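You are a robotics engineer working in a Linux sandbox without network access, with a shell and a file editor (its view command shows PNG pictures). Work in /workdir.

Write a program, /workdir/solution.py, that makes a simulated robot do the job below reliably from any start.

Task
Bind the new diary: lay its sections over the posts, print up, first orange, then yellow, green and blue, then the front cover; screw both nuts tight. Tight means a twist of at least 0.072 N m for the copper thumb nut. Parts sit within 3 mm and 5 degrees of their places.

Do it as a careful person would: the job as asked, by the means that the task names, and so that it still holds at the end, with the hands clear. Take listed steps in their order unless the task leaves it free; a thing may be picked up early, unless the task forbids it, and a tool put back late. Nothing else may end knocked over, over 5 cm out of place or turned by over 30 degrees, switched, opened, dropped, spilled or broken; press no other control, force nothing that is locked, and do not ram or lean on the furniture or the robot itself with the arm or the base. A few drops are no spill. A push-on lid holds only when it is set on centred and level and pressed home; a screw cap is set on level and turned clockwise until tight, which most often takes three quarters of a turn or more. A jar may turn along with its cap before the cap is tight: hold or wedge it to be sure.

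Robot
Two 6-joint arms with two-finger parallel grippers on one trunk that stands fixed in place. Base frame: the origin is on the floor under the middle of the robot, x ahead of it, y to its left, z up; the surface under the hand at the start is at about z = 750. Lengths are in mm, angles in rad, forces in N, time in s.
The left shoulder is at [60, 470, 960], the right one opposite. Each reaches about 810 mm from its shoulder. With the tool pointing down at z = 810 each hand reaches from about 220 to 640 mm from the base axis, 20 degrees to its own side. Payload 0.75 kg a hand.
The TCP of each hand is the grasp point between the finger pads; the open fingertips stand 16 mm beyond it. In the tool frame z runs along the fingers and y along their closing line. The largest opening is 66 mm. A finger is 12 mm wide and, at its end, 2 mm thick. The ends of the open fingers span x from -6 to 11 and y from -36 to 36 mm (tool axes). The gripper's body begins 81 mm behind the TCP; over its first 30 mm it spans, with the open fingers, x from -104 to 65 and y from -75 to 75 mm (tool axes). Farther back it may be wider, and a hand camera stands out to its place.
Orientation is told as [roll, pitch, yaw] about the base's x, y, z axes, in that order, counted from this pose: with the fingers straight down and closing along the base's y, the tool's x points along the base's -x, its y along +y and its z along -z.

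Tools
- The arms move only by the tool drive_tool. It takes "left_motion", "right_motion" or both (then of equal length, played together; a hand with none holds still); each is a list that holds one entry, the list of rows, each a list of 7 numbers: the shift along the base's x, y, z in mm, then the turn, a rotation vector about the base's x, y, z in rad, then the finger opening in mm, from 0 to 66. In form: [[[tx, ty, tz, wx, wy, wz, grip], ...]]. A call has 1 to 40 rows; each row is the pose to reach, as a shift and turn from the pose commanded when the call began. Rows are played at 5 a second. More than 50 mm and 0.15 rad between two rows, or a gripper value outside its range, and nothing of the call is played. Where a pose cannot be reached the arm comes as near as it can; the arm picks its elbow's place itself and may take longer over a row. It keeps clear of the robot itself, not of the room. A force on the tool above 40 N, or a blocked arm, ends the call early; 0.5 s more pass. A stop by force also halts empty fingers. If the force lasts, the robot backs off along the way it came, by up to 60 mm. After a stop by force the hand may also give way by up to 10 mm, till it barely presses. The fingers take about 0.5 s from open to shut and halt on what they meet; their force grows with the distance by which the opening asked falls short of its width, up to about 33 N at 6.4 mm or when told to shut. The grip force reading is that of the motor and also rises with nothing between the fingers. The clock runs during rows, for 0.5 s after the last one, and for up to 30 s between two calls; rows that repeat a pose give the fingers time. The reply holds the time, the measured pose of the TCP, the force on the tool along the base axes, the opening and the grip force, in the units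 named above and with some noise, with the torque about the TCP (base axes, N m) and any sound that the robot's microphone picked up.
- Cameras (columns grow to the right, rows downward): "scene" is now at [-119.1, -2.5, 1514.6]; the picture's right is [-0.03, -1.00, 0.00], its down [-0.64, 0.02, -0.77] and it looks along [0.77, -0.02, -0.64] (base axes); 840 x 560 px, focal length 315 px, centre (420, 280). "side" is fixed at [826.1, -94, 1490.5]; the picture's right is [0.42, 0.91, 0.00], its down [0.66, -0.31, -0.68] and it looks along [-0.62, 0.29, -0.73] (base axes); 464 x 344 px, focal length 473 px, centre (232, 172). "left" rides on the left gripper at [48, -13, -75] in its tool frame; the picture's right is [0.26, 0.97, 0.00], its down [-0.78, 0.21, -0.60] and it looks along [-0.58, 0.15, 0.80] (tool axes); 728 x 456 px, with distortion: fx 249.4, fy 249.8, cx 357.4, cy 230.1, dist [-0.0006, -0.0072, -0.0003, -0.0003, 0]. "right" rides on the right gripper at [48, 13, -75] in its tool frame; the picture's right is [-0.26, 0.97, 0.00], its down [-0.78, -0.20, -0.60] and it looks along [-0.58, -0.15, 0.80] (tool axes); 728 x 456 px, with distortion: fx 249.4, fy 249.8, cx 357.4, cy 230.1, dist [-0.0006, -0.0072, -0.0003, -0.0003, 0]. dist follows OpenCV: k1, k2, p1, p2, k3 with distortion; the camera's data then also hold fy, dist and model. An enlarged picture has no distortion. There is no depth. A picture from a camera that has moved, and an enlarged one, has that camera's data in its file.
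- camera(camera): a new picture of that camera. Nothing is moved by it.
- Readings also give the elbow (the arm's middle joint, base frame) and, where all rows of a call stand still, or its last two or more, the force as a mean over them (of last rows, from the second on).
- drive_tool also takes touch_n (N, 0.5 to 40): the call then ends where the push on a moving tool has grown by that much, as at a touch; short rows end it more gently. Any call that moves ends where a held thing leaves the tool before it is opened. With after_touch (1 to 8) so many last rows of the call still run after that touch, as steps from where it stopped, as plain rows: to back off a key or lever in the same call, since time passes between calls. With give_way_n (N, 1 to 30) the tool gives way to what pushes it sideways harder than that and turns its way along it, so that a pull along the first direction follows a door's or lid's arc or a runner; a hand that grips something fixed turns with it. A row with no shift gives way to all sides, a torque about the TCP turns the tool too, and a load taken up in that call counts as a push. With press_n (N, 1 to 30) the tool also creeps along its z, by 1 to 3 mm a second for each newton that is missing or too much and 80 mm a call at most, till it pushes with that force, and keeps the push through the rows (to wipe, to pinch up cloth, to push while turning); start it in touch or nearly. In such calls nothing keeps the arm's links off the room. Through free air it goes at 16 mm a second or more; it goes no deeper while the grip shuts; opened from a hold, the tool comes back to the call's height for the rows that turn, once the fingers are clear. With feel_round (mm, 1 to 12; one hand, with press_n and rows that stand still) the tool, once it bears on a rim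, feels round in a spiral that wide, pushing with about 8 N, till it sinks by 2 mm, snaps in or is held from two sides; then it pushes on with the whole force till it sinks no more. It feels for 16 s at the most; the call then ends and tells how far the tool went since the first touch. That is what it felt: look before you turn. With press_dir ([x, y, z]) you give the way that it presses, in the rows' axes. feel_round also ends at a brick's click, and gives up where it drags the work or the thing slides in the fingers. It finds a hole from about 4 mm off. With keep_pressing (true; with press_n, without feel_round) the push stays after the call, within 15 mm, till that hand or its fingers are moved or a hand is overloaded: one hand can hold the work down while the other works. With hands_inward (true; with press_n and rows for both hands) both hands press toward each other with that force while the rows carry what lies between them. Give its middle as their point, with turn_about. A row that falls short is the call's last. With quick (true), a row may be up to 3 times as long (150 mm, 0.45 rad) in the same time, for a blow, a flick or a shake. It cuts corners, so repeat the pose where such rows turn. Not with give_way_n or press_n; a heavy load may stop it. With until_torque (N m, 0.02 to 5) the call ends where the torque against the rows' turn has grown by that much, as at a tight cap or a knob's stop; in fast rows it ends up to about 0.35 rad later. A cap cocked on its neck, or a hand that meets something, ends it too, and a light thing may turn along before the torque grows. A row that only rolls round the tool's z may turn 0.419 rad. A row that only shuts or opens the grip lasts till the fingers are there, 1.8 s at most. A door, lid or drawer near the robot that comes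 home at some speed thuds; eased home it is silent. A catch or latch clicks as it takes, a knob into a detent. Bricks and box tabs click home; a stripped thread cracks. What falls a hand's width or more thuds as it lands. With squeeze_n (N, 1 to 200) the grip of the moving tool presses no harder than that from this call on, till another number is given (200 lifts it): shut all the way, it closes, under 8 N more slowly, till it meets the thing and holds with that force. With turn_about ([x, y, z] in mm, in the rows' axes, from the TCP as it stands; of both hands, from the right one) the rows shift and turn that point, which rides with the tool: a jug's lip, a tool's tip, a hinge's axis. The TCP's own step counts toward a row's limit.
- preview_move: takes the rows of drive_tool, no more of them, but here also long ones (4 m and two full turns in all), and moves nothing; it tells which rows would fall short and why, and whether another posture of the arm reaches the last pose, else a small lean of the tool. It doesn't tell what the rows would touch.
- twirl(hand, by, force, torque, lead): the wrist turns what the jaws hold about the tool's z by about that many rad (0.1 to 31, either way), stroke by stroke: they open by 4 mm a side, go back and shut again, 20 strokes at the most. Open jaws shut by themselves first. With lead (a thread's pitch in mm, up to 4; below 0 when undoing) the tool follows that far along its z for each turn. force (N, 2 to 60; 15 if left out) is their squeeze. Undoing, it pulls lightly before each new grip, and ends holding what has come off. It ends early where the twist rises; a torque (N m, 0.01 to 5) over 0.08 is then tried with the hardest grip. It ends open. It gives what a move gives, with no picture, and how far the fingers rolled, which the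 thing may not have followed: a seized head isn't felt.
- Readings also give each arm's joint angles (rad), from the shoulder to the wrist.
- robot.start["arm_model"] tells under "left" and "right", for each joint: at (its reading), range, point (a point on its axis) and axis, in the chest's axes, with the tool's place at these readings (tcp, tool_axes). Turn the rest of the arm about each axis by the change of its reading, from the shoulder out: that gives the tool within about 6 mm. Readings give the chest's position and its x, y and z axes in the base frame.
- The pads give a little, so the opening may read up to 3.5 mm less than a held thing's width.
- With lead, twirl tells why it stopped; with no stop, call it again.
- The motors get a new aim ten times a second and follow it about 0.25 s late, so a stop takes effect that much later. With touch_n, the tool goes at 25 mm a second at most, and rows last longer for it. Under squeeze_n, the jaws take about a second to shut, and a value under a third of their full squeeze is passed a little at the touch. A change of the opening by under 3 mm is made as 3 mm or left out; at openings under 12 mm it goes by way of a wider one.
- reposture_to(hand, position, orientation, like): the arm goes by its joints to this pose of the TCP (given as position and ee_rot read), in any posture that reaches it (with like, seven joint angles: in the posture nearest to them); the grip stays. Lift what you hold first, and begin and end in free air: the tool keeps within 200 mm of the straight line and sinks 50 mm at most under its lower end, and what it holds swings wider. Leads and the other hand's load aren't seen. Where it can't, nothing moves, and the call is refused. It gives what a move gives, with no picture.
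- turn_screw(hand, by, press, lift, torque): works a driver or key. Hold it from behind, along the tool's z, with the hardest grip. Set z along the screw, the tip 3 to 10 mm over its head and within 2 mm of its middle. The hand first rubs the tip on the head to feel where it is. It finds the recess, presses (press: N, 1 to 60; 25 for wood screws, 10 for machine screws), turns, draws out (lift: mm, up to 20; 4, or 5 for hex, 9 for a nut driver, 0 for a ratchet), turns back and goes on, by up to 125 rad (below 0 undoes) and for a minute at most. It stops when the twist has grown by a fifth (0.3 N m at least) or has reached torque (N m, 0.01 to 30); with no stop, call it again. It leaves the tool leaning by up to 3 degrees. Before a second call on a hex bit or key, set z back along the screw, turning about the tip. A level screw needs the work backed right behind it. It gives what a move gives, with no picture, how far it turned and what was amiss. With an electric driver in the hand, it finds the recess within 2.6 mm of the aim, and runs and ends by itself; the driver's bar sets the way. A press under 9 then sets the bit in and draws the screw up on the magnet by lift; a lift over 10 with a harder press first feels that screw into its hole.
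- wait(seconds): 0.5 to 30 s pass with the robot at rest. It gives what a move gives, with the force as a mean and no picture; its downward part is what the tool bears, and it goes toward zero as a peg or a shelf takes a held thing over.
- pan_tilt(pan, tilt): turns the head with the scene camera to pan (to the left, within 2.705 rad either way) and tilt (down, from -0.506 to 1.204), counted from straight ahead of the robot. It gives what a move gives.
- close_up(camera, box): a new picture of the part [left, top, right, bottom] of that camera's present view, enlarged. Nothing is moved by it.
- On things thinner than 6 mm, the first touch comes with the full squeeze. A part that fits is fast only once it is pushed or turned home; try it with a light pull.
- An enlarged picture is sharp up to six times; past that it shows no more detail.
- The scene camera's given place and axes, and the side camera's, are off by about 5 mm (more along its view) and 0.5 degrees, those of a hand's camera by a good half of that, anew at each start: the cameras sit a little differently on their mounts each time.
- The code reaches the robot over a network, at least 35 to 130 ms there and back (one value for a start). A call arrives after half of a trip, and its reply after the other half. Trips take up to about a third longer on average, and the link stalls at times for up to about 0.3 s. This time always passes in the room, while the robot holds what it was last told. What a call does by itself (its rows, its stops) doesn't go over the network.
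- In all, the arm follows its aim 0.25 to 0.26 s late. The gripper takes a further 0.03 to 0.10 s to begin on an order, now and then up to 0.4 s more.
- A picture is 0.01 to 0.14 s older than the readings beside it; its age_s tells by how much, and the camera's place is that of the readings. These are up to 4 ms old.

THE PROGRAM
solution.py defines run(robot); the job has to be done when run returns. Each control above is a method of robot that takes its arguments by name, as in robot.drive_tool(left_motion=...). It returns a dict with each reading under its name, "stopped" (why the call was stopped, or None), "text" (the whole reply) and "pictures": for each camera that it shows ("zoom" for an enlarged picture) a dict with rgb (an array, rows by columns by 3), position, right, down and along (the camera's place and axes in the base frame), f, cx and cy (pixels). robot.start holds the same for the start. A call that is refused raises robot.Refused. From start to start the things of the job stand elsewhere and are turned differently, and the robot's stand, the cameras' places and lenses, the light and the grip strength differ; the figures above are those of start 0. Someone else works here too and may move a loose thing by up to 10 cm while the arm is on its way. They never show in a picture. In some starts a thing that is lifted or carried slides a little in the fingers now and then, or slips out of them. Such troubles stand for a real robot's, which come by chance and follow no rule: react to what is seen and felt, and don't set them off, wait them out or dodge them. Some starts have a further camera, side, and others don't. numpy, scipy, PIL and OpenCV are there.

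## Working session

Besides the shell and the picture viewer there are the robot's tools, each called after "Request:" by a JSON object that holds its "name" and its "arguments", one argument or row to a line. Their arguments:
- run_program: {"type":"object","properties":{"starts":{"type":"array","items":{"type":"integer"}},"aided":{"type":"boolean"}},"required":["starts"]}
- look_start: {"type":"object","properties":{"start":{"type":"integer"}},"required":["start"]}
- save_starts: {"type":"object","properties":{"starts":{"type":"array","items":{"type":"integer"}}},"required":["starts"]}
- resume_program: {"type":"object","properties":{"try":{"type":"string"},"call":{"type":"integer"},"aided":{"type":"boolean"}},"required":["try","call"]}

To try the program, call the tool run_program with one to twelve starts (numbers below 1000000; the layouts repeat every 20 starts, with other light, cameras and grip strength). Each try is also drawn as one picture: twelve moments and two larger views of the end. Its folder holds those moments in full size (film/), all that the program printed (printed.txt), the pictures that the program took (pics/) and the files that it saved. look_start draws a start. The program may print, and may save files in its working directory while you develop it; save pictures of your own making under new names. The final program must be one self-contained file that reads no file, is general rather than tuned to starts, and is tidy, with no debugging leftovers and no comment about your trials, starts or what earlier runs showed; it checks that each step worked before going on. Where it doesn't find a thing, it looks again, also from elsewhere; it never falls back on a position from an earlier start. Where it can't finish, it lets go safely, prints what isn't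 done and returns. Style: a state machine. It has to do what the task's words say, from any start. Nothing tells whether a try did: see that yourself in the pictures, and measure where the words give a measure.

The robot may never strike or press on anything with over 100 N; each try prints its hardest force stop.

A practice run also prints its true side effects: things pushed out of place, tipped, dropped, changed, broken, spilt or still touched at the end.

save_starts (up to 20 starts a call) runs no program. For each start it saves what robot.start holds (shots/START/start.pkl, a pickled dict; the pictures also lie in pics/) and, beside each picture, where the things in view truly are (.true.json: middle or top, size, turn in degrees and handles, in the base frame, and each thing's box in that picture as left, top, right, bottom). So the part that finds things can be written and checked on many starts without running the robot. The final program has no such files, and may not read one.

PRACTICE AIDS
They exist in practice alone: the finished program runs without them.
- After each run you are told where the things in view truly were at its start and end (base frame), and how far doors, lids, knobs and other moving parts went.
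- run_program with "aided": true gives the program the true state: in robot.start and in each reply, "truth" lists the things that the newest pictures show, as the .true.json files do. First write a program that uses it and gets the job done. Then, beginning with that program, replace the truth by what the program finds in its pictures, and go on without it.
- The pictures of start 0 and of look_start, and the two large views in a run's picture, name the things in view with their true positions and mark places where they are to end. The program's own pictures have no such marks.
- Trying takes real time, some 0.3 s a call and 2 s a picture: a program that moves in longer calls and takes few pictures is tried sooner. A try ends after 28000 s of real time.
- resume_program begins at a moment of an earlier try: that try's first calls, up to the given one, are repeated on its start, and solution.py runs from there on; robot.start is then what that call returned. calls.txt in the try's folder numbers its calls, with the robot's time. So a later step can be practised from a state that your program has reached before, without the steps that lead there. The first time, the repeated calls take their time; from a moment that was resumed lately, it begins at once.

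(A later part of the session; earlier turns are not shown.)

```bash
cd /workdir && wc -l src/* && cat src/f_job.py
```

```text
  132 src/a_kin.py
  270 src/b_arm.py
  272 src/c_cam.py
   88 src/d_shapes.py
  260 src/e_rig.py
  772 src/f_job.py
  122 src/x_debug.py
   15 src/x_util.py
 1931 total


# ---------------------------------------------------------------- grasps

def direction(degrees):
    return np.array([np.cos(np.radians(degrees)), np.sin(np.radians(degrees)), 0])


# Tool poses in a part's frame: the left hand takes a corner, the right hand the fore edge.
LEFT_GRASP = frame(-Z, direction(140), [63, -41, 0])
RIGHT_GRASP = frame(Z, direction(68), [-20, -44, 0])
HAND_OVER_POSE = Pose(np.c_[Y, -Z, -X], [320, -30, 962])
CRADLE_GRASP, CRADLE_WALL = frame(X, Y - Z, [-74.5, -67, -20]), 28.0

# Rough joint angles that select the arm's posture.
LEFT_AT_SORTER = np.array([1.5, 0.2, 0, 1.8, -0.9, 1.2, 1.8])
LEFT_AT_HAND_OVER = np.array([0.8, 0.2, 0, 1.8, 0.9, 0.7, -1.3])
RIGHT_AT_HAND_OVER = np.array([0.9, 0.2, 0, 1.5, 0.3, 1.2, -0.7])
RIGHT_AT_CRADLE = np.array([0.6, 0.4, 0, 2.0, 2.4, 1.2, -1.4])

NUT_OPENING = 34.0
RELAY_SPOTS = [*((x, y, -CRADLE_HEIGHT) for x in range(-80, 101, 15) for y in range(100, 180, 15)),
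               *((x, -160, -CRADLE_HEIGHT) for x in (10, 35, 60))]
ALL_YAWS = range(0, 360, 10)
TILTS = range(-48, 41, 4)    # degrees that the hand can lean with its finger tips on the desk


@cache
def hand_points(opening):
    return np.vstack([a + share * (b - a) for solid in hand_solids(opening)
                      for a, b in solid.corners[solid.edges[:, 2:]] for share in np.linspace(0, 1, 9)])


def nut_grasp(tilt):
    """Tool pose in a nut's frame, leaning by so many degrees, with the finger tips level with the underside."""
    axes = rot(Y * np.radians(tilt)) @ TOOL_DOWN
    tool = Pose(axes, 7 * Z - (2.5 if tilt else 0.0) * axes[:, 0])
    return tool.advanced(-tool([[-5, 0, 16], [10, 0, 16]])[:, 2].min() / axes[2, 2])


def clearance(points, obstacles):
    """A lower bound on the distance of the points from the obstacles."""
    return min((pose.inv()(points) @ solid.planes[:, :3].T + solid.planes[:, 3]).max(1).min()
               for solids, pose in obstacles for solid in solids)


def roomiest_grasp(arm, place, tilt, obstacles, yaws=ALL_YAWS):
    """The tool pose round a nut at the place that leaves the hand most room, or None."""
    tools = [flat_pose(place, yaw) @ nut_grasp(tilt) for yaw in yaws]
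    rated = [(min(clearance(tool(hand_points(NUT_OPENING)), obstacles), 25), tool)
             for tool in tools if not arm.overreach(tool, 3).any()]
    rated.sort(key=lambda entry: (-entry[0], entry[1].R[0] @ [1, 0, -3]))
    return first(tool for room, tool in rated if room > 3 and unstrained(arm.upright(tool)))


def ways_to_pass(axis):
    """Yaws and lean for taking up a nut with this axis, and the lean for setting it down; the best come first.

    A change of lean gives a tumbled nut a quarter turn towards upright.
    """
    least_first = sorted(TILTS, key=abs)
    if axis[2] > 0.5:
        return [(ALL_YAWS, tilt, tilt) for tilt in least_first]
    if axis[2] < -0.5:
        return [(ALL_YAWS, tilt, TILTS[0] if tilt > 26 else tilt) for tilt in (*TILTS[:-5:-1], *least_first)]
    yaw = np.degrees(np.arctan2(axis[1], axis[0]))
    crosswise = [yaw + quarter + slack for quarter in range(0, 360, 90) for slack in (0, -15, 15)]
    return [([yaw], tilt, TILTS[0]) for tilt in TILTS[-3::-1]] + [(crosswise, tilt, tilt) for tilt in least_first]


def unstrained(q):
    return q is not None and abs(q[6]) < 2.8


def offering(arm, grasp):
    """Joints at which the left arm, with this grasp, holds a part out to the right hand; or None."""
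    seed = np.r_[LEFT_AT_HAND_OVER[:6], LEFT_AT_HAND_OVER[6] + np.pi * (grasp.R[2, 1] > 0)]
    postures = (arm.solve(HAND_OVER_POSE.shifted(lift * Z) @ grasp, seed) for lift in (0, 30, 60))
    return first(q for q in postures if q is not None and arm.lowest(q) > FREE_AIR)


def edge_grasp(rig, part, pose, obstacles):
    """How a toppled part can be taken by an edge: arm, grasp, tool pose and opening; or None.

    Where the part lies too low for a square grasp, the fingers come at a slant, and it rights itself when lifted.
    """
    at_head = [frame(side * Z, direction(angle), [part.half[0] - 9, y, 0])
               for angle in (155, 140, 170, 125, 185) for y in range(-42, 43, 7) for side in (-1, 1)]
    grasps = [(rig.left, grasp) for grasp in at_head if offering(rig.left, grasp) is not None
              and clearance(grasp(hand_points(26)), [(hand_solids(26), RIGHT_GRASP)]) > 14]
    grasps.append((rig.right, RIGHT_GRASP))
    for slant in np.radians(sorted(range(-56, 57, 8), key=abs)):
        opening = 16 + 22 * np.tan(abs(slant))
        tools = [pose @ grasp @ Pose(rot(X * slant)) for _, grasp in grasps]
        rooms = np.array([min(clearance(tool(hand_points(opening)), obstacles), 6) for tool in tools])
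        for index in np.argsort(-rooms, kind="stable")[:np.sum(rooms > 2)]:
            (arm, grasp), tool = grasps[index], tools[index]
            way = (tool, tool.advanced(-45), arm.raised(tool.advanced(-45), 130), arm.raised(tool, 200))
            if all(arm.upright(step) is not None for step in way):
                return arm, grasp, tool, opening
    return None


# ---------------------------------------------------------------- the job

TIGHT = 0.072           # N m
TWIST_DOUBT = 0.04      # N m by which a twist measured at the motor may be off
STROKE = 0.75 * np.pi   # the wrist rolls from -STROKE to STROKE, so each grip lies across the one before
SEAT = POSTS[0, 2] - 1.2
MOST_STEPS, MOST_SETBACKS = 150, 12


class State(Enum):
    SURVEY = auto()
    CALIBRATE = auto()
    CHOOSE = auto()
    FETCH = auto()
    RETRIEVE = auto()
    HAND_OVER = auto()
    THREAD = auto()
    LOWER = auto()
    CHECK_PART = auto()
    SLIDE_CRADLE = auto()
    FIND_NUT = auto()
    PICK_NUT = auto()
    PASS_NUT = auto()
    SET_NUT = auto()
    RUN_DOWN = auto()
    RETURN_TO_NUT = auto()
    TIGHTEN = auto()
    RECOVER = auto()
    FINISH = auto()


class Binder:
    """The state machine; each state is a method of the same name that returns the next state."""

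    def __init__(self, robot):
        self.rig = Rig(robot)
        self.left, self.right = self.rig.arms
        self.cradle = self.sorter = None     # poses on the desk
        self.slots = {}                      # by part: where it stands in the sorter
        self.calibrated = False
        self.held = None                     # pose of the carried thing in the tool's frame
        self.lost_at = None                  # pose at which the present part slipped out of a hand
        self.laid = []                       # poses of the parts on the posts, in the cradle's frame
        self.loose_nuts, self.relay = [], None
        self.post = None                     # number of the post that is being worked on
        self.screwed, self.twists = {}, {}   # by post: height of the nut's underside, twist that it has borne
        self.floors = {}                     # by post: height of the hand when its finger tips touch the cover
        self.idle_twists = []                # what the wrist's motor gives when it turns freely
        self.slide, self.slid = np.zeros(3), np.zeros(3)
        self.failed = []

    def run(self, state=State.SURVEY):
        for _ in range(MOST_STEPS):
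            if state is State.FINISH or len(self.failed) > MOST_SETBACKS:
                break
            try:
                state = getattr(self, state.name.lower())()
            except Trouble as trouble:
                print(f"{state.name}: {trouble}")
                self.failed.append(state)
                state = State.RECOVER
        self.finish()

    # ---- what is known

    @property
    def part(self):
        return PARTS[len(self.laid)]

    @property
    def table(self):
        return self.cradle.p[2] - CRADLE_HEIGHT if self.cradle else TABLE

    @property
    def stack_top(self):
        return sum(part.thickness for part in PARTS[:len(self.laid)])

    def on_post(self, post, height):
        return self.cradle([*POSTS[post, :2], height])

    def arm_bodies(self):
        return self.left.bodies() + self.right.bodies()

    def stack(self):
        return ([(part.solids, self.cradle @ pose) for part, pose in zip(PARTS, self.laid)]
                + [(NUT, Pose(None, self.on_post(post, height))) for post, height in self.screwed.items()])

    def rest_of_sorter(self):
        return filled_sorter({part: self.slots[part] for part in PARTS[len(self.laid) + 1:]}), self.sorter

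    def surroundings(self):
        return [(CRADLE, self.cradle), (SORTER, self.sorter), *self.stack(), *self.arm_bodies()]

    def place_of(self, nut):
        """The point of the desk under a nut's middle."""
        return np.r_[nut(Z * NUT_HEIGHT / 2)[:2], self.table]

    def put_cradle(self, pose):
        self.cradle = flat_pose([*pose.p[:2], self.table + CRADLE_HEIGHT], np.degrees(rotvec(pose.R)[2]))

    # ---- looking

    def park(self, *arms):
        for arm in arms:
            rest = arm.upright(Pose(TOOL_DOWN, [270, 440 * np.sign(arm.kin.shoulder[1]), 1030]))
            if np.abs(rest - arm.wish).max() > 0.1:
                arm.rise()
                arm.swing(rest)

    def desk_view(self):
        return self.rig.look(np.array([DESK.min(0), DESK.max(0), DESK.min(0) * [1, -1, 1]]) + Z * TABLE, margin=40)

    def overlook(self, arm, target, distance, margin):
        """A view of the target from a hand, as steep as the arm can manage; None if it is out of reach."""
        bearing = np.degrees(np.arctan2(*(target - arm.kin.shoulder)[1::-1]))
        q = first(camera_posture(arm, target, bearing, 90 - slant, distance + farther)
                  for slant in range(0, 50, 5) for farther in (0, 40, 80))
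        if q is None or not arm.grip:
            return None
        arm.grip = 66
        arm.swing(q)
        return self.rig.look(target, arm, margin)

    def desk_views(self):
        """The desk as the head sees it, and then, for as long as more is asked for, as the hands see it."""
        self.park(self.right, self.left)
        yield self.desk_view()
        for arm, other, side in ((self.left, self.right, 1), (self.right, self.left, -1)):
            for x, y in ((300, 60), (480, 60), (500, 250), (300, 250)):
                self.park(other)
                view = self.overlook(arm, np.array([x, side * y, self.table]), 330, 150)
                if view:
                    yield view

    def find_cradle(self):
        for view in self.desk_views():
            around = self.arm_bodies()
            fit = max((Fit([view], CRADLE, guess, on_desk(8, 4),
                           around + [(part.solids, guess @ pose) for part, pose in zip(PARTS, self.laid)])
                       for guess in [self.cradle, *cradle_guesses(view, self.table)] if guess),
                      key=lambda fit: fit.quality)
            if fit.quality > 0.55:
                self.put_cradle(fit.pose)
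                return
        raise Trouble("the cradle was not found")

    def watch_posts(self):
        """Bring the left camera to where it sees the spine from the side."""
        spine = self.cradle(POSTS.mean(0))
        self.left.grip = 66
        self.left.swing(first(camera_posture(self.left, spine, -80, elevation, distance)
                              for elevation in (38, 30) for distance in range(220, 600, 20)))

    def sight_cradle(self, views, part_pose):
        """Note where the cradle stands now, and put the views in line with it."""
        around = self.arm_bodies() + self.stack() + [(self.part.solids, part_pose)]
        self.put_cradle(locate("the cradle", views, CRADLE, self.cradle, on_desk(1, 0.6), around, 0.5))
        for view in views:
            fit = Fit([view], CRADLE, self.cradle, spread(0.7, 0.15), around)
            view.pose = self.cradle @ fit.pose.inv() @ view.pose

    def sight_part(self, guess):
        """The present part's pose, measured against the cradle from the head and from the left hand."""
        rig, part = self.rig, self.part
        points = np.vstack([guess(part.corners), self.cradle(corners_of(CRADLE))])
        views = [rig.look(points, None, 8), rig.look(points, self.left, 8)]
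        self.sight_cradle(views, guess)
        around = self.arm_bodies() + self.stack() + [(CRADLE, self.cradle)]
        return locate(part.name, views, part.solids, guess, spread(2, 2), around)

    def sight_holes(self):
        """Measure how the right hand holds the part; returns its holes' places from the tops of the posts."""
        seen = self.sight_part(self.right.pose @ self.held)
        self.held = self.right.pose.inv() @ seen
        return (self.cradle.inv() @ seen)(self.part.holes) - POSTS

    def sight_nut(self, arm, nut, doubt):
        """How far a nut lies from the pose at which it is expected."""
        view = self.rig.look(nut(5 * Z), arm, 15 + 4 * doubt)
        fit = Fit([view], NUT, nut, spread([doubt, doubt, 0.1], 0), arm.bodies(), spacing=3)
        if fit.quality < 0.22 or fit.support < 8 or np.linalg.norm(fit.pose.p - nut.p) > 9:
            raise Trouble("the nut is not where it was expected")
        return fit.pose.p - nut.p

    def inspect_nut(self, place):
        """The pose of the nut nearest to the place, from a close look by the nearer hand; None if there is none."""
        arm, other = sorted(self.rig.arms, key=lambda arm: np.linalg.norm(place - arm.kin.shoulder))
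        self.park(other)
        view = self.overlook(arm, place, 240, 50)
        blobs = nut_sized_blobs(view, self.table) if view else ()
        return first(tumbled_nut(view, blob, self.surroundings())
                     for blob in sorted(blobs, key=lambda blob: np.linalg.norm(blob - place)))

    # ---- getting ready

    def survey(self):
        self.park(self.right, self.left)
        self.rig.prepare_cameras()
        self.find_cradle()
        return State.CALIBRATE

    def calibrate(self):
        """Each hand looks at the cradle from many sides, which shows how far its joints read wrong."""
        rig, cradle = self.rig, self.cradle
        sightings = [Sighting(rig, None, cradle)]
        for arm in rig.arms:
            reach = cradle.p - arm.kin.shoulder
            bearing, side = np.degrees(np.arctan2(reach[1], reach[0])), np.sign(reach[1])
            for turn, elevation, roll in ((0, 75, -100), (-40, 50, -40), (35, 45, 0), (0, 85, 0),
                                          (0, 40, 20), (-35, 65, 70), (30, 60, 110), (0, 75, 150)):
                q = first(camera_posture(arm, cradle.p, bearing + side * turn, elevation - 0.12 * farther,
                                         230 + farther, side * roll) for farther in range(0, 290, 20))
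                if q is not None:
                    arm.swing(q)
                    sightings.append(Sighting(rig, arm, cradle))
            self.park(arm)
        sightings = [sighting for sighting in sightings if sighting.quality > 0.65]
< truncated lines 331-478 >
...is taken right down."""
        right = self.right
        right.relax()
        right.move(self.tool_for_holes_at(self.stack_top + 3, 0.14), speed=1.5)
        if self.part is PARTS[-1]:
            right.sink(self.cradle([0, POSTS[0, 1], self.stack_top - 2]), self.held(self.part.holes.mean(0)))
            right.relax()
        right.release(self.part.thickness + 6)
        right.move(right.goal.shifted(self.cradle.R @ [-5, -42, 5]), speed=5)
        right.rise()
        return State.CHECK_PART

    def check_part(self):
        part = self.part
        place = Pose(None, [0, POSTS[0, 1] - part.holes[0, 1], self.stack_top + part.half[2]])
        seen = self.sight_part(self.cradle @ place)
        seen = self.cradle.inv() @ seen
        error = place.step_to(seen)
        if np.linalg.norm(error[:2]) > 3 or abs(error[2]) > 3 or np.linalg.norm(error[3:]) > np.radians(5):
            raise Trouble(f"{part.name} does not lie in its place")
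        self.laid.append(seen)
        self.lost_at = None
        return State.CHOOSE

    # ---- the nuts

    def slide_cradle(self):
        """Draw the cradle nearer when a post is beyond the arm's length, and push it back afterwards."""
        right = self.right
        self.find_cradle()
        before, tool = self.cradle.p, self.cradle @ CRADLE_GRASP
        right.grip = 50
        right.swing(right.upright(tool.advanced(-40).shifted(130 * Z)))
        right.move(tool.advanced(-40), speed=10)
        right.settle(tool.advanced(-40).p, tolerance=2.0)
        right.move(tool, speed=6)
        right.grasp(CRADLE_WALL, "the cradle")
        right.move(right.goal.shifted(self.slide), speed=3)
        right.release(50)
        right.move(right.goal.advanced(-40), speed=6)
        self.find_cradle()
        self.slid += self.cradle.p - before
        if np.linalg.norm(self.cradle.p - before - self.slide) > 12:
            raise Trouble("the cradle did not slide as planned")
        return State.CHOOSE

    def obstacles(self):
        book = [box((-89, 89), (-65, 67), (-CRADLE_HEIGHT, 0), "brown"),
                box((-77, 77), (-56, 56), (0, STACK_HEIGHT), "navy")]
        nuts = [*self.loose_nuts[1:], *(Pose(None, place) for place in self.cradle(POSTS - 6 * Z))]
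        return [(book, self.cradle), ([Solid(corners_of(SORTER), "wood")], self.sorter), (TRUNK, Pose()),
                *((NUT, nut) for nut in nuts)]

    def find_nut(self):
        """Nuts stand upright, but after a setback one may have tumbled, and then it needs a close look."""
        for view in self.desk_views():
            fits = [Fit([view], NUT, resting_nut(place), spread([2, 2, 0.2], 0), self.surroundings(), spacing=2.5)
                    for place in nut_sized_blobs(view, self.table)]
            fits.sort(key=lambda fit: (-min(fit.quality, 0.7), np.linalg.norm(fit.pose.p - self.right.kin.shoulder)))
            self.loose_nuts = [fit.pose for fit in fits if fit.quality > (0.2 if self.failed else 0.45)]
            while self.loose_nuts:
                if self.failed:
                    self.loose_nuts[0] = self.inspect_nut(self.loose_nuts[0].p)
                if self.loose_nuts[0]:
                    return State.PICK_NUT
                del self.loose_nuts[0]
        raise Trouble("no loose nut was found")

    def plan_pick(self):
        """The arm, its grasp, and where it sets the nut down again unless the right hand can take it upright."""
        nut, obstacles = self.loose_nuts[0], self.obstacles()
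        place, axis = self.place_of(nut), nut.R[:, 2]
        tool = axis[2] > 0.5 and roomiest_grasp(self.right, place, 0, obstacles)
        if tool:
            return self.right, tool, None
        spots = [spot for spot in self.cradle(RELAY_SPOTS) if clearance([spot + 5 * Z], obstacles) > 32
                 and not self.right.overreach(Pose(TOOL_DOWN, spot), 12).any()
                 and roomiest_grasp(self.right, spot, 0, obstacles)]

        @cache
        def relay(arm, tilt):
            return first(roomiest_grasp(arm, spot, tilt, obstacles)
                         for spot in sorted(spots, key=lambda spot: np.linalg.norm(spot - arm.kin.shoulder)))

        for yaws, tilt, last_tilt in ways_to_pass(axis):
            for arm in (self.right, self.left):
                tool = roomiest_grasp(arm, place, tilt, obstacles, yaws)
                if tool and relay(arm, last_tilt):
                    return arm, tool, relay(arm, last_tilt)
        raise Trouble("no hand can get at the nut")

    def descend(self, arm, tool, height, seed=None):
        """Come down from free air to the given height above a tool pose."""
        above = arm.raised(tool, FREE_AIR + 25 - tool.p[2])
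        arm.swing(arm.upright(above) if seed is None else arm.solve(above, seed))
        arm.move(arm.raised(tool, (above.p[2] - tool.p[2] + height) / 2), arm.raised(tool, height), speed=10)

    def touch_down(self, arm, tool):
        """Feel for the desk with the finger tips."""
        if abs(arm.sink(tool.p - 8 * Z, tolerance=0.9) - tool.p[2]) > 6:
            raise Trouble(f"the {arm.side} hand does not come down on the desk")

    def pick_nut(self):
        arm, tool, self.relay = self.plan_pick()
        self.park(self.left if arm is self.right else self.right)
        arm.grip = NUT_OPENING
        self.descend(arm, tool, 26)
        shift = self.sight_nut(arm, self.loose_nuts[0], 4)
        nut, tool = self.loose_nuts[0].shifted(shift), tool.shifted(shift)
        arm.move(tool.shifted(19 * Z), tool.shifted(6 * Z), speed=5)
        self.touch_down(arm, tool)
        self.held = arm.pose.inv() @ nut
        self.held = self.held.shifted(-Y * self.held(Z * NUT_HEIGHT / 2))
        arm.grasp(NUT_HEIGHT if abs(self.held.R[1, 2]) > 0.7 else NUT_WIDTH, "the nut")
        arm.berth = arm.wish
        arm.rise()
        arm.confirm()
        return State.PASS_NUT if self.relay else State.SET_NUT

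    def pass_nut(self):
        """Set the nut down beside the cradle, where the right hand can take it from straight above."""
        arm = self.left if self.left.laden else self.right
        axis = (self.relay @ self.held).R[:, 2]
        lowest = (self.relay @ self.held)(corners_of(NUT))[:, 2].min()
        tool = self.relay.shifted(Z * max(self.table - lowest, 0))
        self.descend(arm, tool, 7)
        self.touch_down(arm, tool)
        place, sure = self.place_of(arm.pose @ self.held), arm.holds and axis[2] > 0.99 and not self.failed
        arm.release(NUT_OPENING)
        arm.rise()
        self.loose_nuts[0] = resting_nut(place) if sure else self.inspect_nut(place)
        return State.PICK_NUT if self.loose_nuts[0] else State.FIND_NUT

    def stroke_start(self, height):
        """Joints that hold a nut on the present post with the wrist wound back."""
        q = self.right.upright(Pose(None, self.on_post(self.post, height)) @ nut_grasp(0))
        if q is None:
            raise Trouble("the right arm does not reach the post")
        return np.r_[q[:6], -STROKE]

    def set_nut(self):
        """Press the nut lightly onto the post; it is seated when it sinks deeper than it does beside its hole."""
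        right, top = self.right, POSTS[0, 2]
        q = self.stroke_start(top)
        self.descend(right, right.true_pose(q), 32, q)
        tip, carried = self.on_post(self.post, top), right.pose @ self.held
        views, hand = [self.rig.look([tip, carried.p], right)], right.bodies()
        tip = locate("the post", views, POST_TIP, Pose(None, tip), spread([2, 2, 0.1], 0), hand, 0.3, 2).p
        self.put_cradle(self.cradle.shifted(tip - self.on_post(self.post, top)))
        carried = Fit(views, NUT, carried, spread([1.5, 0.2, 0.2], 0.2, axes=right.pose.R), hand, 2).pose
        self.held = right.pose.inv() @ carried
        underside, heights = self.held.p, []
        for aside in (4 * Y, 0 * X, 0 * X, 1.3 * X, -1.3 * X, -1.3 * Y, 1.3 * Y, 2.6 * X, -2.6 * X):
            target = tip + right.pose.R @ aside
            right.move(right.goal.shifted(target + 4 * Z - right.goal(underside)), speed=4)
            right.settle(target + 3 * Z, underside, 1.5)
            heights.append(right.sink(target - 6 * Z, underside, 0.5 if heights else 1.0))
            right.confirm()
            if heights[-1] < max(heights) - 0.9:
                self.screwed[self.post], right.berth = SEAT, None
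                return State.RUN_DOWN
            right.relax()
            right.move(right.goal.shifted(4 * Z), speed=3)
        raise Trouble("the nut does not go onto the post")

    def grip_point(self):
        """Where the hand takes the screwed nut, with the finger tips clear of the cover."""
        return self.on_post(self.post, self.floors.get(self.post, STACK_HEIGHT + 16) + 4)

    def grip_screwed_nut(self):
        right, nut = self.right, Pose(None, self.on_post(self.post, self.screwed[self.post]))
        self.put_cradle(self.cradle.shifted(self.sight_nut(right, nut, 2.5)))
        target = self.grip_point()
        if right.pose.p[2] > target[2] + 8:
            right.move(Pose(right.goal.R, target + 16 * Z), Pose(right.goal.R, target + 3 * Z), speed=5)
        right.settle(target, tolerance=0.9, weights=(1, 1, 0.7))
        right.grasp(NUT_WIDTH, "the nut")
        right.relax(7.0)    # the least pull would lift the book out of the cradle

    def wind_back(self):
        """Let go of the screwed nut and turn the open hand back for the next stroke."""
        right = self.right
        right.release(NUT_OPENING)
        if self.post not in self.floors:
            floor = right.sink(self.grip_point() - 9 * Z, tolerance=1.5) - self.cradle.p[2]
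            self.floors[self.post] = np.clip(floor, STACK_HEIGHT + 14, STACK_HEIGHT + 19)
            right.relax()
        right.settle(self.grip_point(), tolerance=1.5, weights=(0.5, 0.5, 1))
        right.relax()
        right.roll(-STROKE, 0.4)

    def return_to_nut(self):
        q = self.stroke_start(STACK_HEIGHT)
        self.right.grip = NUT_OPENING
        self.descend(self.right, self.right.true_pose(q), 28, q)
        return State.TIGHTEN

    def count_turn(self, angle):
        self.screwed[self.post] = max(self.screwed[self.post] - PITCH * angle / (2 * np.pi), STACK_HEIGHT)

    def run_down(self):
        """Turn the nut stroke by stroke until it resists; that may slacken the other nut, which is tried again."""
        right, post, snags = self.right, self.post, 0
        self.twists.clear()
        for _ in range(18):
            before = right.joints[6]
            ran_free = right.roll(STROKE, 0.14, until_torque=TIGHT * (1 + snags / 3))
            self.count_turn(right.joints[6] - before)
            if ran_free:
                self.idle_twists.append(right.read("torque")[2])
            snagged = not ran_free and self.screwed[post] > STACK_HEIGHT + PITCH / 4 and snags < 3
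            if snagged:
                snags += 1
                self.floors.pop(post, None)
            self.wind_back()
            if not ran_free and not snagged:
                return State.TIGHTEN
            self.grip_screwed_nut()
        raise Trouble("the nut does not run down its post")

    def tighten(self):
        """Turn the nut on in small steps until its twist, less that of the idle wrist, is surely enough."""
        right = self.right
        self.idle_twists.append(right.twist_after(0.25))
        idle = max(self.idle_twists[-1], np.median(self.idle_twists))
        self.grip_screwed_nut()
        for turn in (0.16, *[0.08] * 6):
            twist = right.twist_after(turn) - idle
            self.count_turn(turn)
            if twist > TIGHT + TWIST_DOUBT:
                self.twists[self.post] = twist
                right.release(NUT_OPENING)
                right.rise()
                return State.CHOOSE
        self.wind_back()
        self.grip_screwed_nut()
        return State.RUN_DOWN

    # ---- setbacks and the end

    def withdraw(self, arm):
        """Open the hand a little, draw it off whatever it is near and lift it."""
        arm.release(arm.grip or min(66.0, max(arm.gap + 10, 14.0)))
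        if arm.goal.R[2, 2] > -0.9:
            with suppress(Trouble):
                arm.move(arm.goal.advanced(-40), speed=5)
        arm.rise()

    def recover(self):
        """Get the hands into free air and go on from what they hold."""
        left, right = self.left, self.right
        laying = len(self.laid) < len(PARTS)
        carrier = first(arm for arm in self.rig.arms if arm.berth is not None and arm.laden)
        for arm in (right, left):
            if arm is not carrier:
                self.lost_at = arm.pose @ self.held if len(arm.cargo) else self.lost_at
                self.withdraw(arm)
                self.park(arm)
        if not self.calibrated:
            return State.SURVEY
        if carrier is left:
            left.rise()
            return State.HAND_OVER if laying else State.PASS_NUT
        self.find_cradle()
        if carrier is right and laying:
            return State.THREAD
        if carrier is right:
            if not self.relay and (not right.holds or self.failed.count(State.SET_NUT) % 2 == 0):
                self.relay = right.true_pose(right.berth)
            return State.PASS_NUT if self.relay else State.SET_NUT
        looked_twice = self.failed[-2:] == [State.CHECK_PART] * 2
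        if self.failed[-1] in (State.THREAD, State.LOWER, State.CHECK_PART) and not looked_twice:
            self.watch_posts()
            return State.CHECK_PART
        if self.slots and self.failed[-1] is State.FETCH and self.failed.count(State.FETCH) % 2 == 0:
            return State.RETRIEVE
        return State.CHOOSE

    def finish(self):
        """Set down whatever is still held, clear the hands and say how the job stands."""
        for arm in (self.right, self.left):
            if arm.berth is not None:
                with suppress(Trouble):
                    arm.rise()
                    arm.swing(arm.solve(arm.raised(arm.true_pose(arm.berth), 130), arm.berth))
                    arm.move(arm.true_pose(arm.berth).shifted(2 * Z), speed=5)
            with suppress(Trouble):
                if arm.lowest(arm.wish) < FREE_AIR - 10 or not arm.grip:
                    self.withdraw(arm)
                self.park(arm)
        if np.linalg.norm(self.slid) > 25:
            self.slide = -self.slid
            with suppress(Trouble):
                self.slide_cradle()
        undone = [f"{part.name} is not on the posts" for part in PARTS[len(self.laid):]]
        undone += [f"the {name} nut is not {'tight' if post in self.screwed else 'on its post'}"
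                   for post, name in enumerate(("near", "far")) if post not in self.twists]
        if undone:
            print("Not done: " + "; ".join(undone) + ".")
        else:
            print("The diary is bound; the nuts bear {:.2f} and {:.2f} N m.".format(*self.twists.values()))


def run(robot):
    Binder(robot).run()
```

```bash
cd /workdir && cat src/a_kin.py src/b_arm.py
```

```text
from contextlib import suppress
from enum import Enum, auto
from functools import cache

import cv2
import numpy as np
from scipy.optimize import least_squares, linear_sum_assignment
from scipy.spatial import ConvexHull
from scipy.spatial.transform import Rotation

X, Y, Z = np.eye(3)
OCTAHEDRON = np.r_[np.eye(3), -np.eye(3)]
TOOL_DOWN = np.diag([-1.0, 1.0, -1.0])


# ---------------------------------------------------------------- geometry

def unit(v):
    v = np.asarray(v, float)
    return v / np.linalg.norm(v, axis=-1, keepdims=True)


def rot(vector):
    return cv2.Rodrigues(np.asarray(vector, float))[0]


def rotvec(matrix):
    return Rotation.from_matrix(matrix).as_rotvec()


class Pose:
    """A rigid frame: the columns of R are its axes, p is its origin."""

    def __init__(self, R=None, p=None):
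        self.R = np.eye(3) if R is None else np.array(R, float)
        self.p = np.zeros(3) if p is None else np.array(p, float)

    def __matmul__(self, other):
        return Pose(self.R @ other.R, self.R @ other.p + self.p)

    def __call__(self, points):
        return np.asarray(points, float) @ self.R.T + self.p

    def inv(self):
        return Pose(self.R.T, -self.R.T @ self.p)

    def shifted(self, shift):
        return Pose(self.R, self.p + shift)

    def advanced(self, distance):
        return self.shifted(distance * self.R[:, 2])

    def turned(self, vector, about=None):
        about = self.p if about is None else np.asarray(about, float)
        turn = rot(vector)
        return Pose(turn @ self.R, about + turn @ (self.p - about))

    def step_to(self, other):
        return np.r_[other.p - self.p, rotvec(other.R @ self.R.T)]

    def stepped(self, step):
        return Pose(rot(step[3:6]) @ self.R, self.p + step[:3])


def flat_pose(position, yaw):
    return Pose(rot(Z * np.radians(yaw)), position)


def frame(y, z, p):
    z = unit(z)
    x = unit(np.cross(y, z))
    return Pose(np.c_[x, np.cross(z, x), z], p)


# ---------------------------------------------------------------- arms

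LONGEST_STRETCH = 598.0    # from shoulder to wrist, with the elbow still a little bent
FREE_AIR = 890.0           # nothing on the desk stands higher


class Kinematics:
    """Forward and inverse kinematics from the arm model that the robot reports."""

    def __init__(self, model, chest):
        self.at = np.array(model["at"])
        self.low, self.high = np.array(model["range"]).T
        self.points = chest(model["point"])
        self.axes = np.array(model["axis"]) @ chest.R.T
        self.joints = [i for i in range(7) if self.high[i] > self.low[i]]
        axes = model["tool_axes"]
        self.tool = chest @ frame(axes[1], axes[2], model["tcp"])
        self.shoulder = self.points[1]
        self.hand_length = np.linalg.norm(self.tool.p - self.points[5])

    def chain(self, q):
        link, points, axes = Pose(), self.points.copy(), np.zeros((7, 3))
        for i in self.joints:
            points[i], axes[i] = link(self.points[i]), link.R @ unit(self.axes[i])
            link = link.turned(axes[i] * (q[i] - self.at[i]), points[i])
        return link @ self.tool, points, axes

    def forward(self, q):
        return self.chain(q)[0]

    def jacobian(self, q):
        pose, points, axes = self.chain(q)
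        return pose, np.c_[np.cross(axes, pose.p - points), axes].T

    def inverse(self, goal, seed, margin=0.05):
        """Joint angles near the seed that reach the goal, or None."""
        q = np.array(seed, float)
        weight = np.array([1, 1, 1, 200, 200, 200.0])
        for _ in range(80):
            pose, jacobian = self.jacobian(q)
            error = pose.step_to(goal) * weight
            if np.linalg.norm(error) < 0.02:
                return q
            jacobian = jacobian * weight[:, None]
            step = jacobian.T @ np.linalg.solve(jacobian @ jacobian.T + 25 * np.eye(6), error)
            q += step * min(1.0, 0.3 / np.abs(step).max())
            q[self.joints] = np.clip(q, self.low + margin, self.high - margin)[self.joints]
        return None

    def load(self, q):
        """Rough torque of the arm's own weight about each joint, in N m."""
        tool, points, axes = self.chain(q)
        torque = np.zeros(7)
        for last, mass, centre in ((1, 0.8, (points[1] + points[3]) / 2), (3, 0.7, (points[3] + points[5]) / 2),
                                   (6, 0.8, tool([-10, 0, -120]))):
            arm = (centre - points)[:last + 1] / 1000
            torque[:last + 1] += 9.81 * mass * (arm[:, 0] * axes[:last + 1, 1] - arm[:, 1] * axes[:last + 1, 0])
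        return torque


class Trouble(Exception):
    """A step did not work out."""


class Arm:
    """One arm, driven to true poses: calibration, sag and joint friction are allowed for."""

    SAG = np.array([0, 3.1, 0, 2.8, 13, 7, 0]) * 1e-3          # rad per N m
    STICTION = np.array([4.2, 2.8, 0, 6.2, 1, 1, 3.5]) * 1e-3  # rad that a command leads a moving joint
    LOAD_STICTION = np.array([0, 1.5, 0, 0.1, 4, 3, 0]) * 1e-3  # and rad more for each N m
    MOST_EXTRA = np.array([12, 20, 0, 25, 40, 40, 40]) * 1e-3  # rad of further lead; this bounds a push to some newtons
    BIG = [0, 1, 3]

    def __init__(self, rig, side):
        self.rig, self.side = rig, side
        start = rig.robot.start
        chest = Pose(np.array(start["chest axes"]).T, start["chest position"])
        self.kin = Kinematics(start["arm_model"][side], chest)
        self.base, self.offsets, self.flex = Pose(), np.zeros(7), np.zeros(7)
        self.given_mount = self.mount = None
        self.grip, self.width, self.thing = 66.0, 0.0, None
        self.cargo, self.berth = np.zeros((0, 3)), None    # corners of what is held, joints that set it down
        self.aim, self.wish, self.in_step = self.read_pose, self.joints, False
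        self.push, self.extra = np.zeros(7), np.zeros(7)

    def read(self, name):
        return np.array(self.rig.reading[f"{self.side}_{name}"], float)

    @property
    def gap(self):
        return float(self.read("finger_gap"))

    @property
    def read_pose(self):
        turn = Rotation.from_euler("xyz", self.read("ee_rot")).as_matrix()
        return Pose(turn @ TOOL_DOWN, self.read("position"))

    def joints_at(self, read_pose):
        coarse = self.read("joint angles")
        fine = self.kin.inverse(read_pose, coarse, -0.1)
        return coarse if fine is None else fine

    @property
    def joints(self):
        return self.joints_at(self.read_pose)

    def true_pose(self, q, load=None):
        load = self.kin.load(q) if load is None else load
        return self.base @ self.kin.forward(q + self.offsets + self.flex * load)

    @property
    def pose(self):
        return self.true_pose(self.joints)

    @property
    def goal(self):
        return self.true_pose(self.wish)

    def solve(self, goal, seed=None, margin=0.06):
        """Joint readings at which the tool truly stands at the goal, or None."""
        seed = self.wish if seed is None else seed
        q = self.kin.inverse(self.base.inv() @ goal, seed + self.offsets, margin)
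        return None if q is None else q - self.offsets - self.flex * self.kin.load(q)

    def require(self, goal, seed=None):
        q = self.solve(goal, seed, -0.15)
        if q is None or np.abs(np.clip(q, self.kin.low, self.kin.high) - q).max() > 0.01:
            raise Trouble(f"the {self.side} arm does not reach")
        return q

    def overreach(self, pose, spare=0.0):
        """The level shift by which a tool pose lies beyond the arm's length; zero if it is within."""
        span = pose.advanced(-self.kin.hand_length).p - self.base(self.kin.shoulder)
        level = span * [1, 1, 0]
        longest = np.sqrt(max((LONGEST_STRETCH - spare) ** 2 - span[2] ** 2, 0))
        return unit(level) * max(np.linalg.norm(level) - longest, 0)

    def upright(self, goal):
        """Joints for a goal with the wrist bent downwards and the arm not fully stretched, or None."""
        if self.overreach(goal, -4).any():
            return None
        for roll in (0, -2, 2):
            q = self.solve(goal, np.array([0.8, 0.2, 0, 1.6, 0, 1.3, roll]))
            if q is not None and q[5] > 0.15:
                return q
        return None

    def raised(self, pose, height):
        """The pose lifted, and drawn towards the shoulder as far as the arm's length demands."""
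        pose = pose.shifted(Z * height)
        return pose.shifted(-self.overreach(pose, -2))

    def command(self, q):
        """The pose to ask for so that the joints arrive at q."""
        self.push = np.clip(self.push + (q - self.wish) / 0.002, -1, 1)
        self.wish, load = q, self.kin.load(q)
        lead = (self.STICTION + self.LOAD_STICTION * np.abs(load)) * self.push - self.SAG * load + self.extra
        return self.kin.forward(np.clip(q + lead, self.kin.low, self.kin.high))

    def follow(self, path, **options):
        """Drive through the joint positions, one to a row; returns False if a rising twist ended the move."""
        for first in range(0, len(path), 40):
            poses = [self.command(q) for q in path[first:first + 40]]
            shares = (1.0,) if len(path) > 1 else (0.3, 0.6, 0.85, 1.0)    # a sudden step would shake the arm
            rows = [[*map(float, share * self.aim.step_to(pose)), float(self.grip)]
                    for pose in poses for share in shares]
            try:
                reply = self.rig.call("drive_tool", **{f"{self.side}_motion": [rows]}, **options)
            except Trouble:
                self.lose_step()
                raise
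            self.aim = poses[-1]
            if reply["stopped"]:
                self.lose_step()
                if "torque grew" in reply["stopped"]:
                    return False
                raise Trouble(f"the {self.side} arm was stopped: {reply['stopped']}")
            if "out of reach" in reply["text"]:
                self.lose_step()
        return True

    def lose_step(self):
        """After a move that ended by itself the commanded pose can only be estimated."""
        self.wish, self.push, self.extra, self.in_step = self.joints, np.zeros(7), np.zeros(7), False
        self.aim = self.command(self.wish)

    def regain_step(self):
        """In free air, an absolute command makes the commanded pose known again."""
        if not self.in_step:
            self.aim = self.command(self.wish)
            self.rig.call("reposture_to", hand=self.side, position=self.aim.p.tolist(), like=self.wish.tolist(),
                          orientation=Rotation.from_matrix(self.aim.R @ TOOL_DOWN).as_euler("xyz").tolist())
            self.in_step = True

    def move(self, *goals, speed=15.0):
        """Straight lines through the goals; the speed is in mm a row."""
        path = [self.wish]
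        for start, goal in zip([self.goal, *goals], goals):
            step = start.step_to(goal)
            count = int(max(np.linalg.norm(step[:3]), 200 * np.linalg.norm(step[3:])) / speed) + 1
            for i in range(count):
                path.append(self.require(start.stepped(step * (i + 1) / count), path[-1]))
        self.follow(path[1:])

    def lowest(self, q):
        return self.true_pose(q)(np.vstack([HAND_HULL, self.cargo]))[:, 2].min()

    def rise(self):
        """Straight up into free air, slowly at first."""
        start, lack = self.goal, FREE_AIR + 5 - self.lowest(self.wish)
        if lack > 10:
            self.extra[self.BIG] = 0
            self.move(self.raised(start, min(lack, 40)), speed=5)
        if lack > 50:
            self.move(self.raised(start, 20 + lack / 2), self.raised(start, lack))

    def swing(self, end):
        """A free move in joint space, raised at the shoulder so that hand and cargo stay in free air."""
        if end is None:
            raise Trouble(f"the {self.side} arm does not reach")
        self.regain_step()
        self.extra[:] = 0
        path = self.wish + np.linspace(0, 1, 41)[:, None] * (end - self.wish)
        lowest = np.array([self.lowest(q) for q in path])
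        lack = np.maximum(np.linspace(*np.minimum(lowest[[0, -1]], FREE_AIR), 41) - lowest, 0)
        bump = np.sin(np.linspace(0, np.pi, 41))
        radius = np.array([np.linalg.norm((self.kin.forward(q).p - self.kin.shoulder)[:2]) for q in path])
        path[:, 1] -= bump * np.max(lack[1:-1] / bump[1:-1] / np.maximum(radius[1:-1], 200))
        poses = [self.kin.forward(q) for q in path]
        steps = np.array([a.step_to(b) for a, b in zip(poses, poses[1:])])
        effort = np.max([np.linalg.norm(steps[:, :3], axis=1) / 24, np.linalg.norm(steps[:, 3:], axis=1) / 0.08,
                         np.abs(np.diff(path, axis=0)).max(1) / 0.1], axis=0)
        effort = np.r_[0, np.cumsum(effort + 1e-6)]
        count = int(effort[-1]) + 3
        times = effort[-1] * (1 - np.cos(np.pi * np.arange(1, count + 1) / count)) / 2
        self.follow(np.stack([np.interp(times, effort, joint) for joint in path.T], axis=1))

    def take_stock(self):
        """Count on from where the joints are, leaving the command as it is."""
        q = self.joints
        self.extra, self.wish = np.clip(self.extra + self.wish - q, -self.MOST_EXTRA, self.MOST_EXTRA), q

    def nudge(self, shift, point):
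        """Shift a tool point a little with the three big joints alone, which answer most evenly."""
        self.take_stock()
        tool, centres, axes = self.kin.chain(self.wish)
        change = np.zeros(7)
        change[self.BIG] = np.linalg.solve(np.cross(axes, tool(point) - centres)[self.BIG].T, shift)
        self.follow([self.wish + change])
        self.take_stock()

    def settle(self, target, point=(0, 0, 0), tolerance=0.7, weights=(1, 1, 1)):
        """Nudge until the tool point is at the target."""
        for allowed in [tolerance] * 7 + [1.5 * tolerance] * 4 + [tolerance + 1.5] * 5:
            error = target - self.pose(point)
            if np.linalg.norm(error * weights) < allowed:
                return
            self.nudge(error * min(0.8, 3.2 / np.linalg.norm(error)), point)
        raise Trouble(f"the {self.side} hand is held back")

    def sink(self, target, point=(0, 0, 0), tolerance=0.7):
        """Lower a tool point plumb towards the target until it is there or bears on something; returns its height."""
        unanswered = 0.0
        for attempt in range(30):
            before = self.pose(point)
            error = target - before
            if error[2] > -0.5 or unanswered > 5.5 or np.linalg.norm(self.read("wrist_force")) > 29:
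                break
            step = 1.6 * ramp(np.linalg.norm(error[:2]) / (tolerance + 0.02 * attempt), 1.7, 1)
            self.nudge([*np.clip(0.8 * error[:2], -2, 2), -step], point)
            sunk = max(before[2] - self.pose(point)[2], -0.5)
            unanswered = max(unanswered + step - 2 * sunk, 0)
        return self.pose(point)[2]

    def relax(self, weight=0.0):
        """Stop pushing, but for so many newtons downwards; friction keeps the joints where they are."""
        self.take_stock()
        levers = -self.kin.jacobian(self.wish)[1][2] / 1000
        self.extra[self.BIG], self.push[self.BIG] = (weight * levers * self.SAG)[self.BIG], 0
        self.follow([self.wish])

    def roll(self, angle, speed, **options):
        """Turn the last joint alone to the angle, at so many rad a row; returns False if a twist stopped it."""
        angles = np.linspace(self.wish[6], angle, int(abs(angle - self.wish[6]) / speed) + 2)[1:]
        return self.follow([np.r_[self.wish[:6], value] for value in angles], **options)

    def twist_after(self, turn):
        """The twist that the wrist gives at the end of a short, slow clockwise turn, in N m."""
        self.roll(self.wish[6] + turn, 0.06)
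        twists = [self.read("torque")[2]]
        for _ in range(3):
            self.rig.call("wait", seconds=0.5)
            twists.append(self.read("torque")[2])
        return float(np.mean(twists))

    def set_grip(self, opening):
        self.grip = opening
        self.follow([self.wish] * 3)

    @property
    def laden(self):
        return self.grip == 0 and self.gap > 0.8

    @property
    def holds(self):
        """Whether the thing last grasped sits in the fingers as it should."""
        return self.laden and self.width - 3.5 < self.gap < self.width + 3

    def confirm(self):
        if not self.holds:
            raise Trouble(f"the {self.side} hand does not hold {self.thing}")

    def grasp(self, width, thing):
        self.width, self.thing = width, thing
        self.set_grip(0)
        if not self.holds:
            self.set_grip(0)
        self.confirm()

    def release(self, opening):
        self.cargo, self.berth = np.zeros((0, 3)), None
        self.set_grip(opening)

    def bodies(self):
        """The hand and the forearm, as things that hide others."""
        joints = self.kin.chain(self.joints)[1]
        forearm = Solid((joints[[3, 5], None] + 35 * OCTAHEDRON).reshape(-1, 3), "black", False)
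        return [(hand_solids(self.gap), self.pose), ([forearm], Pose())]
```

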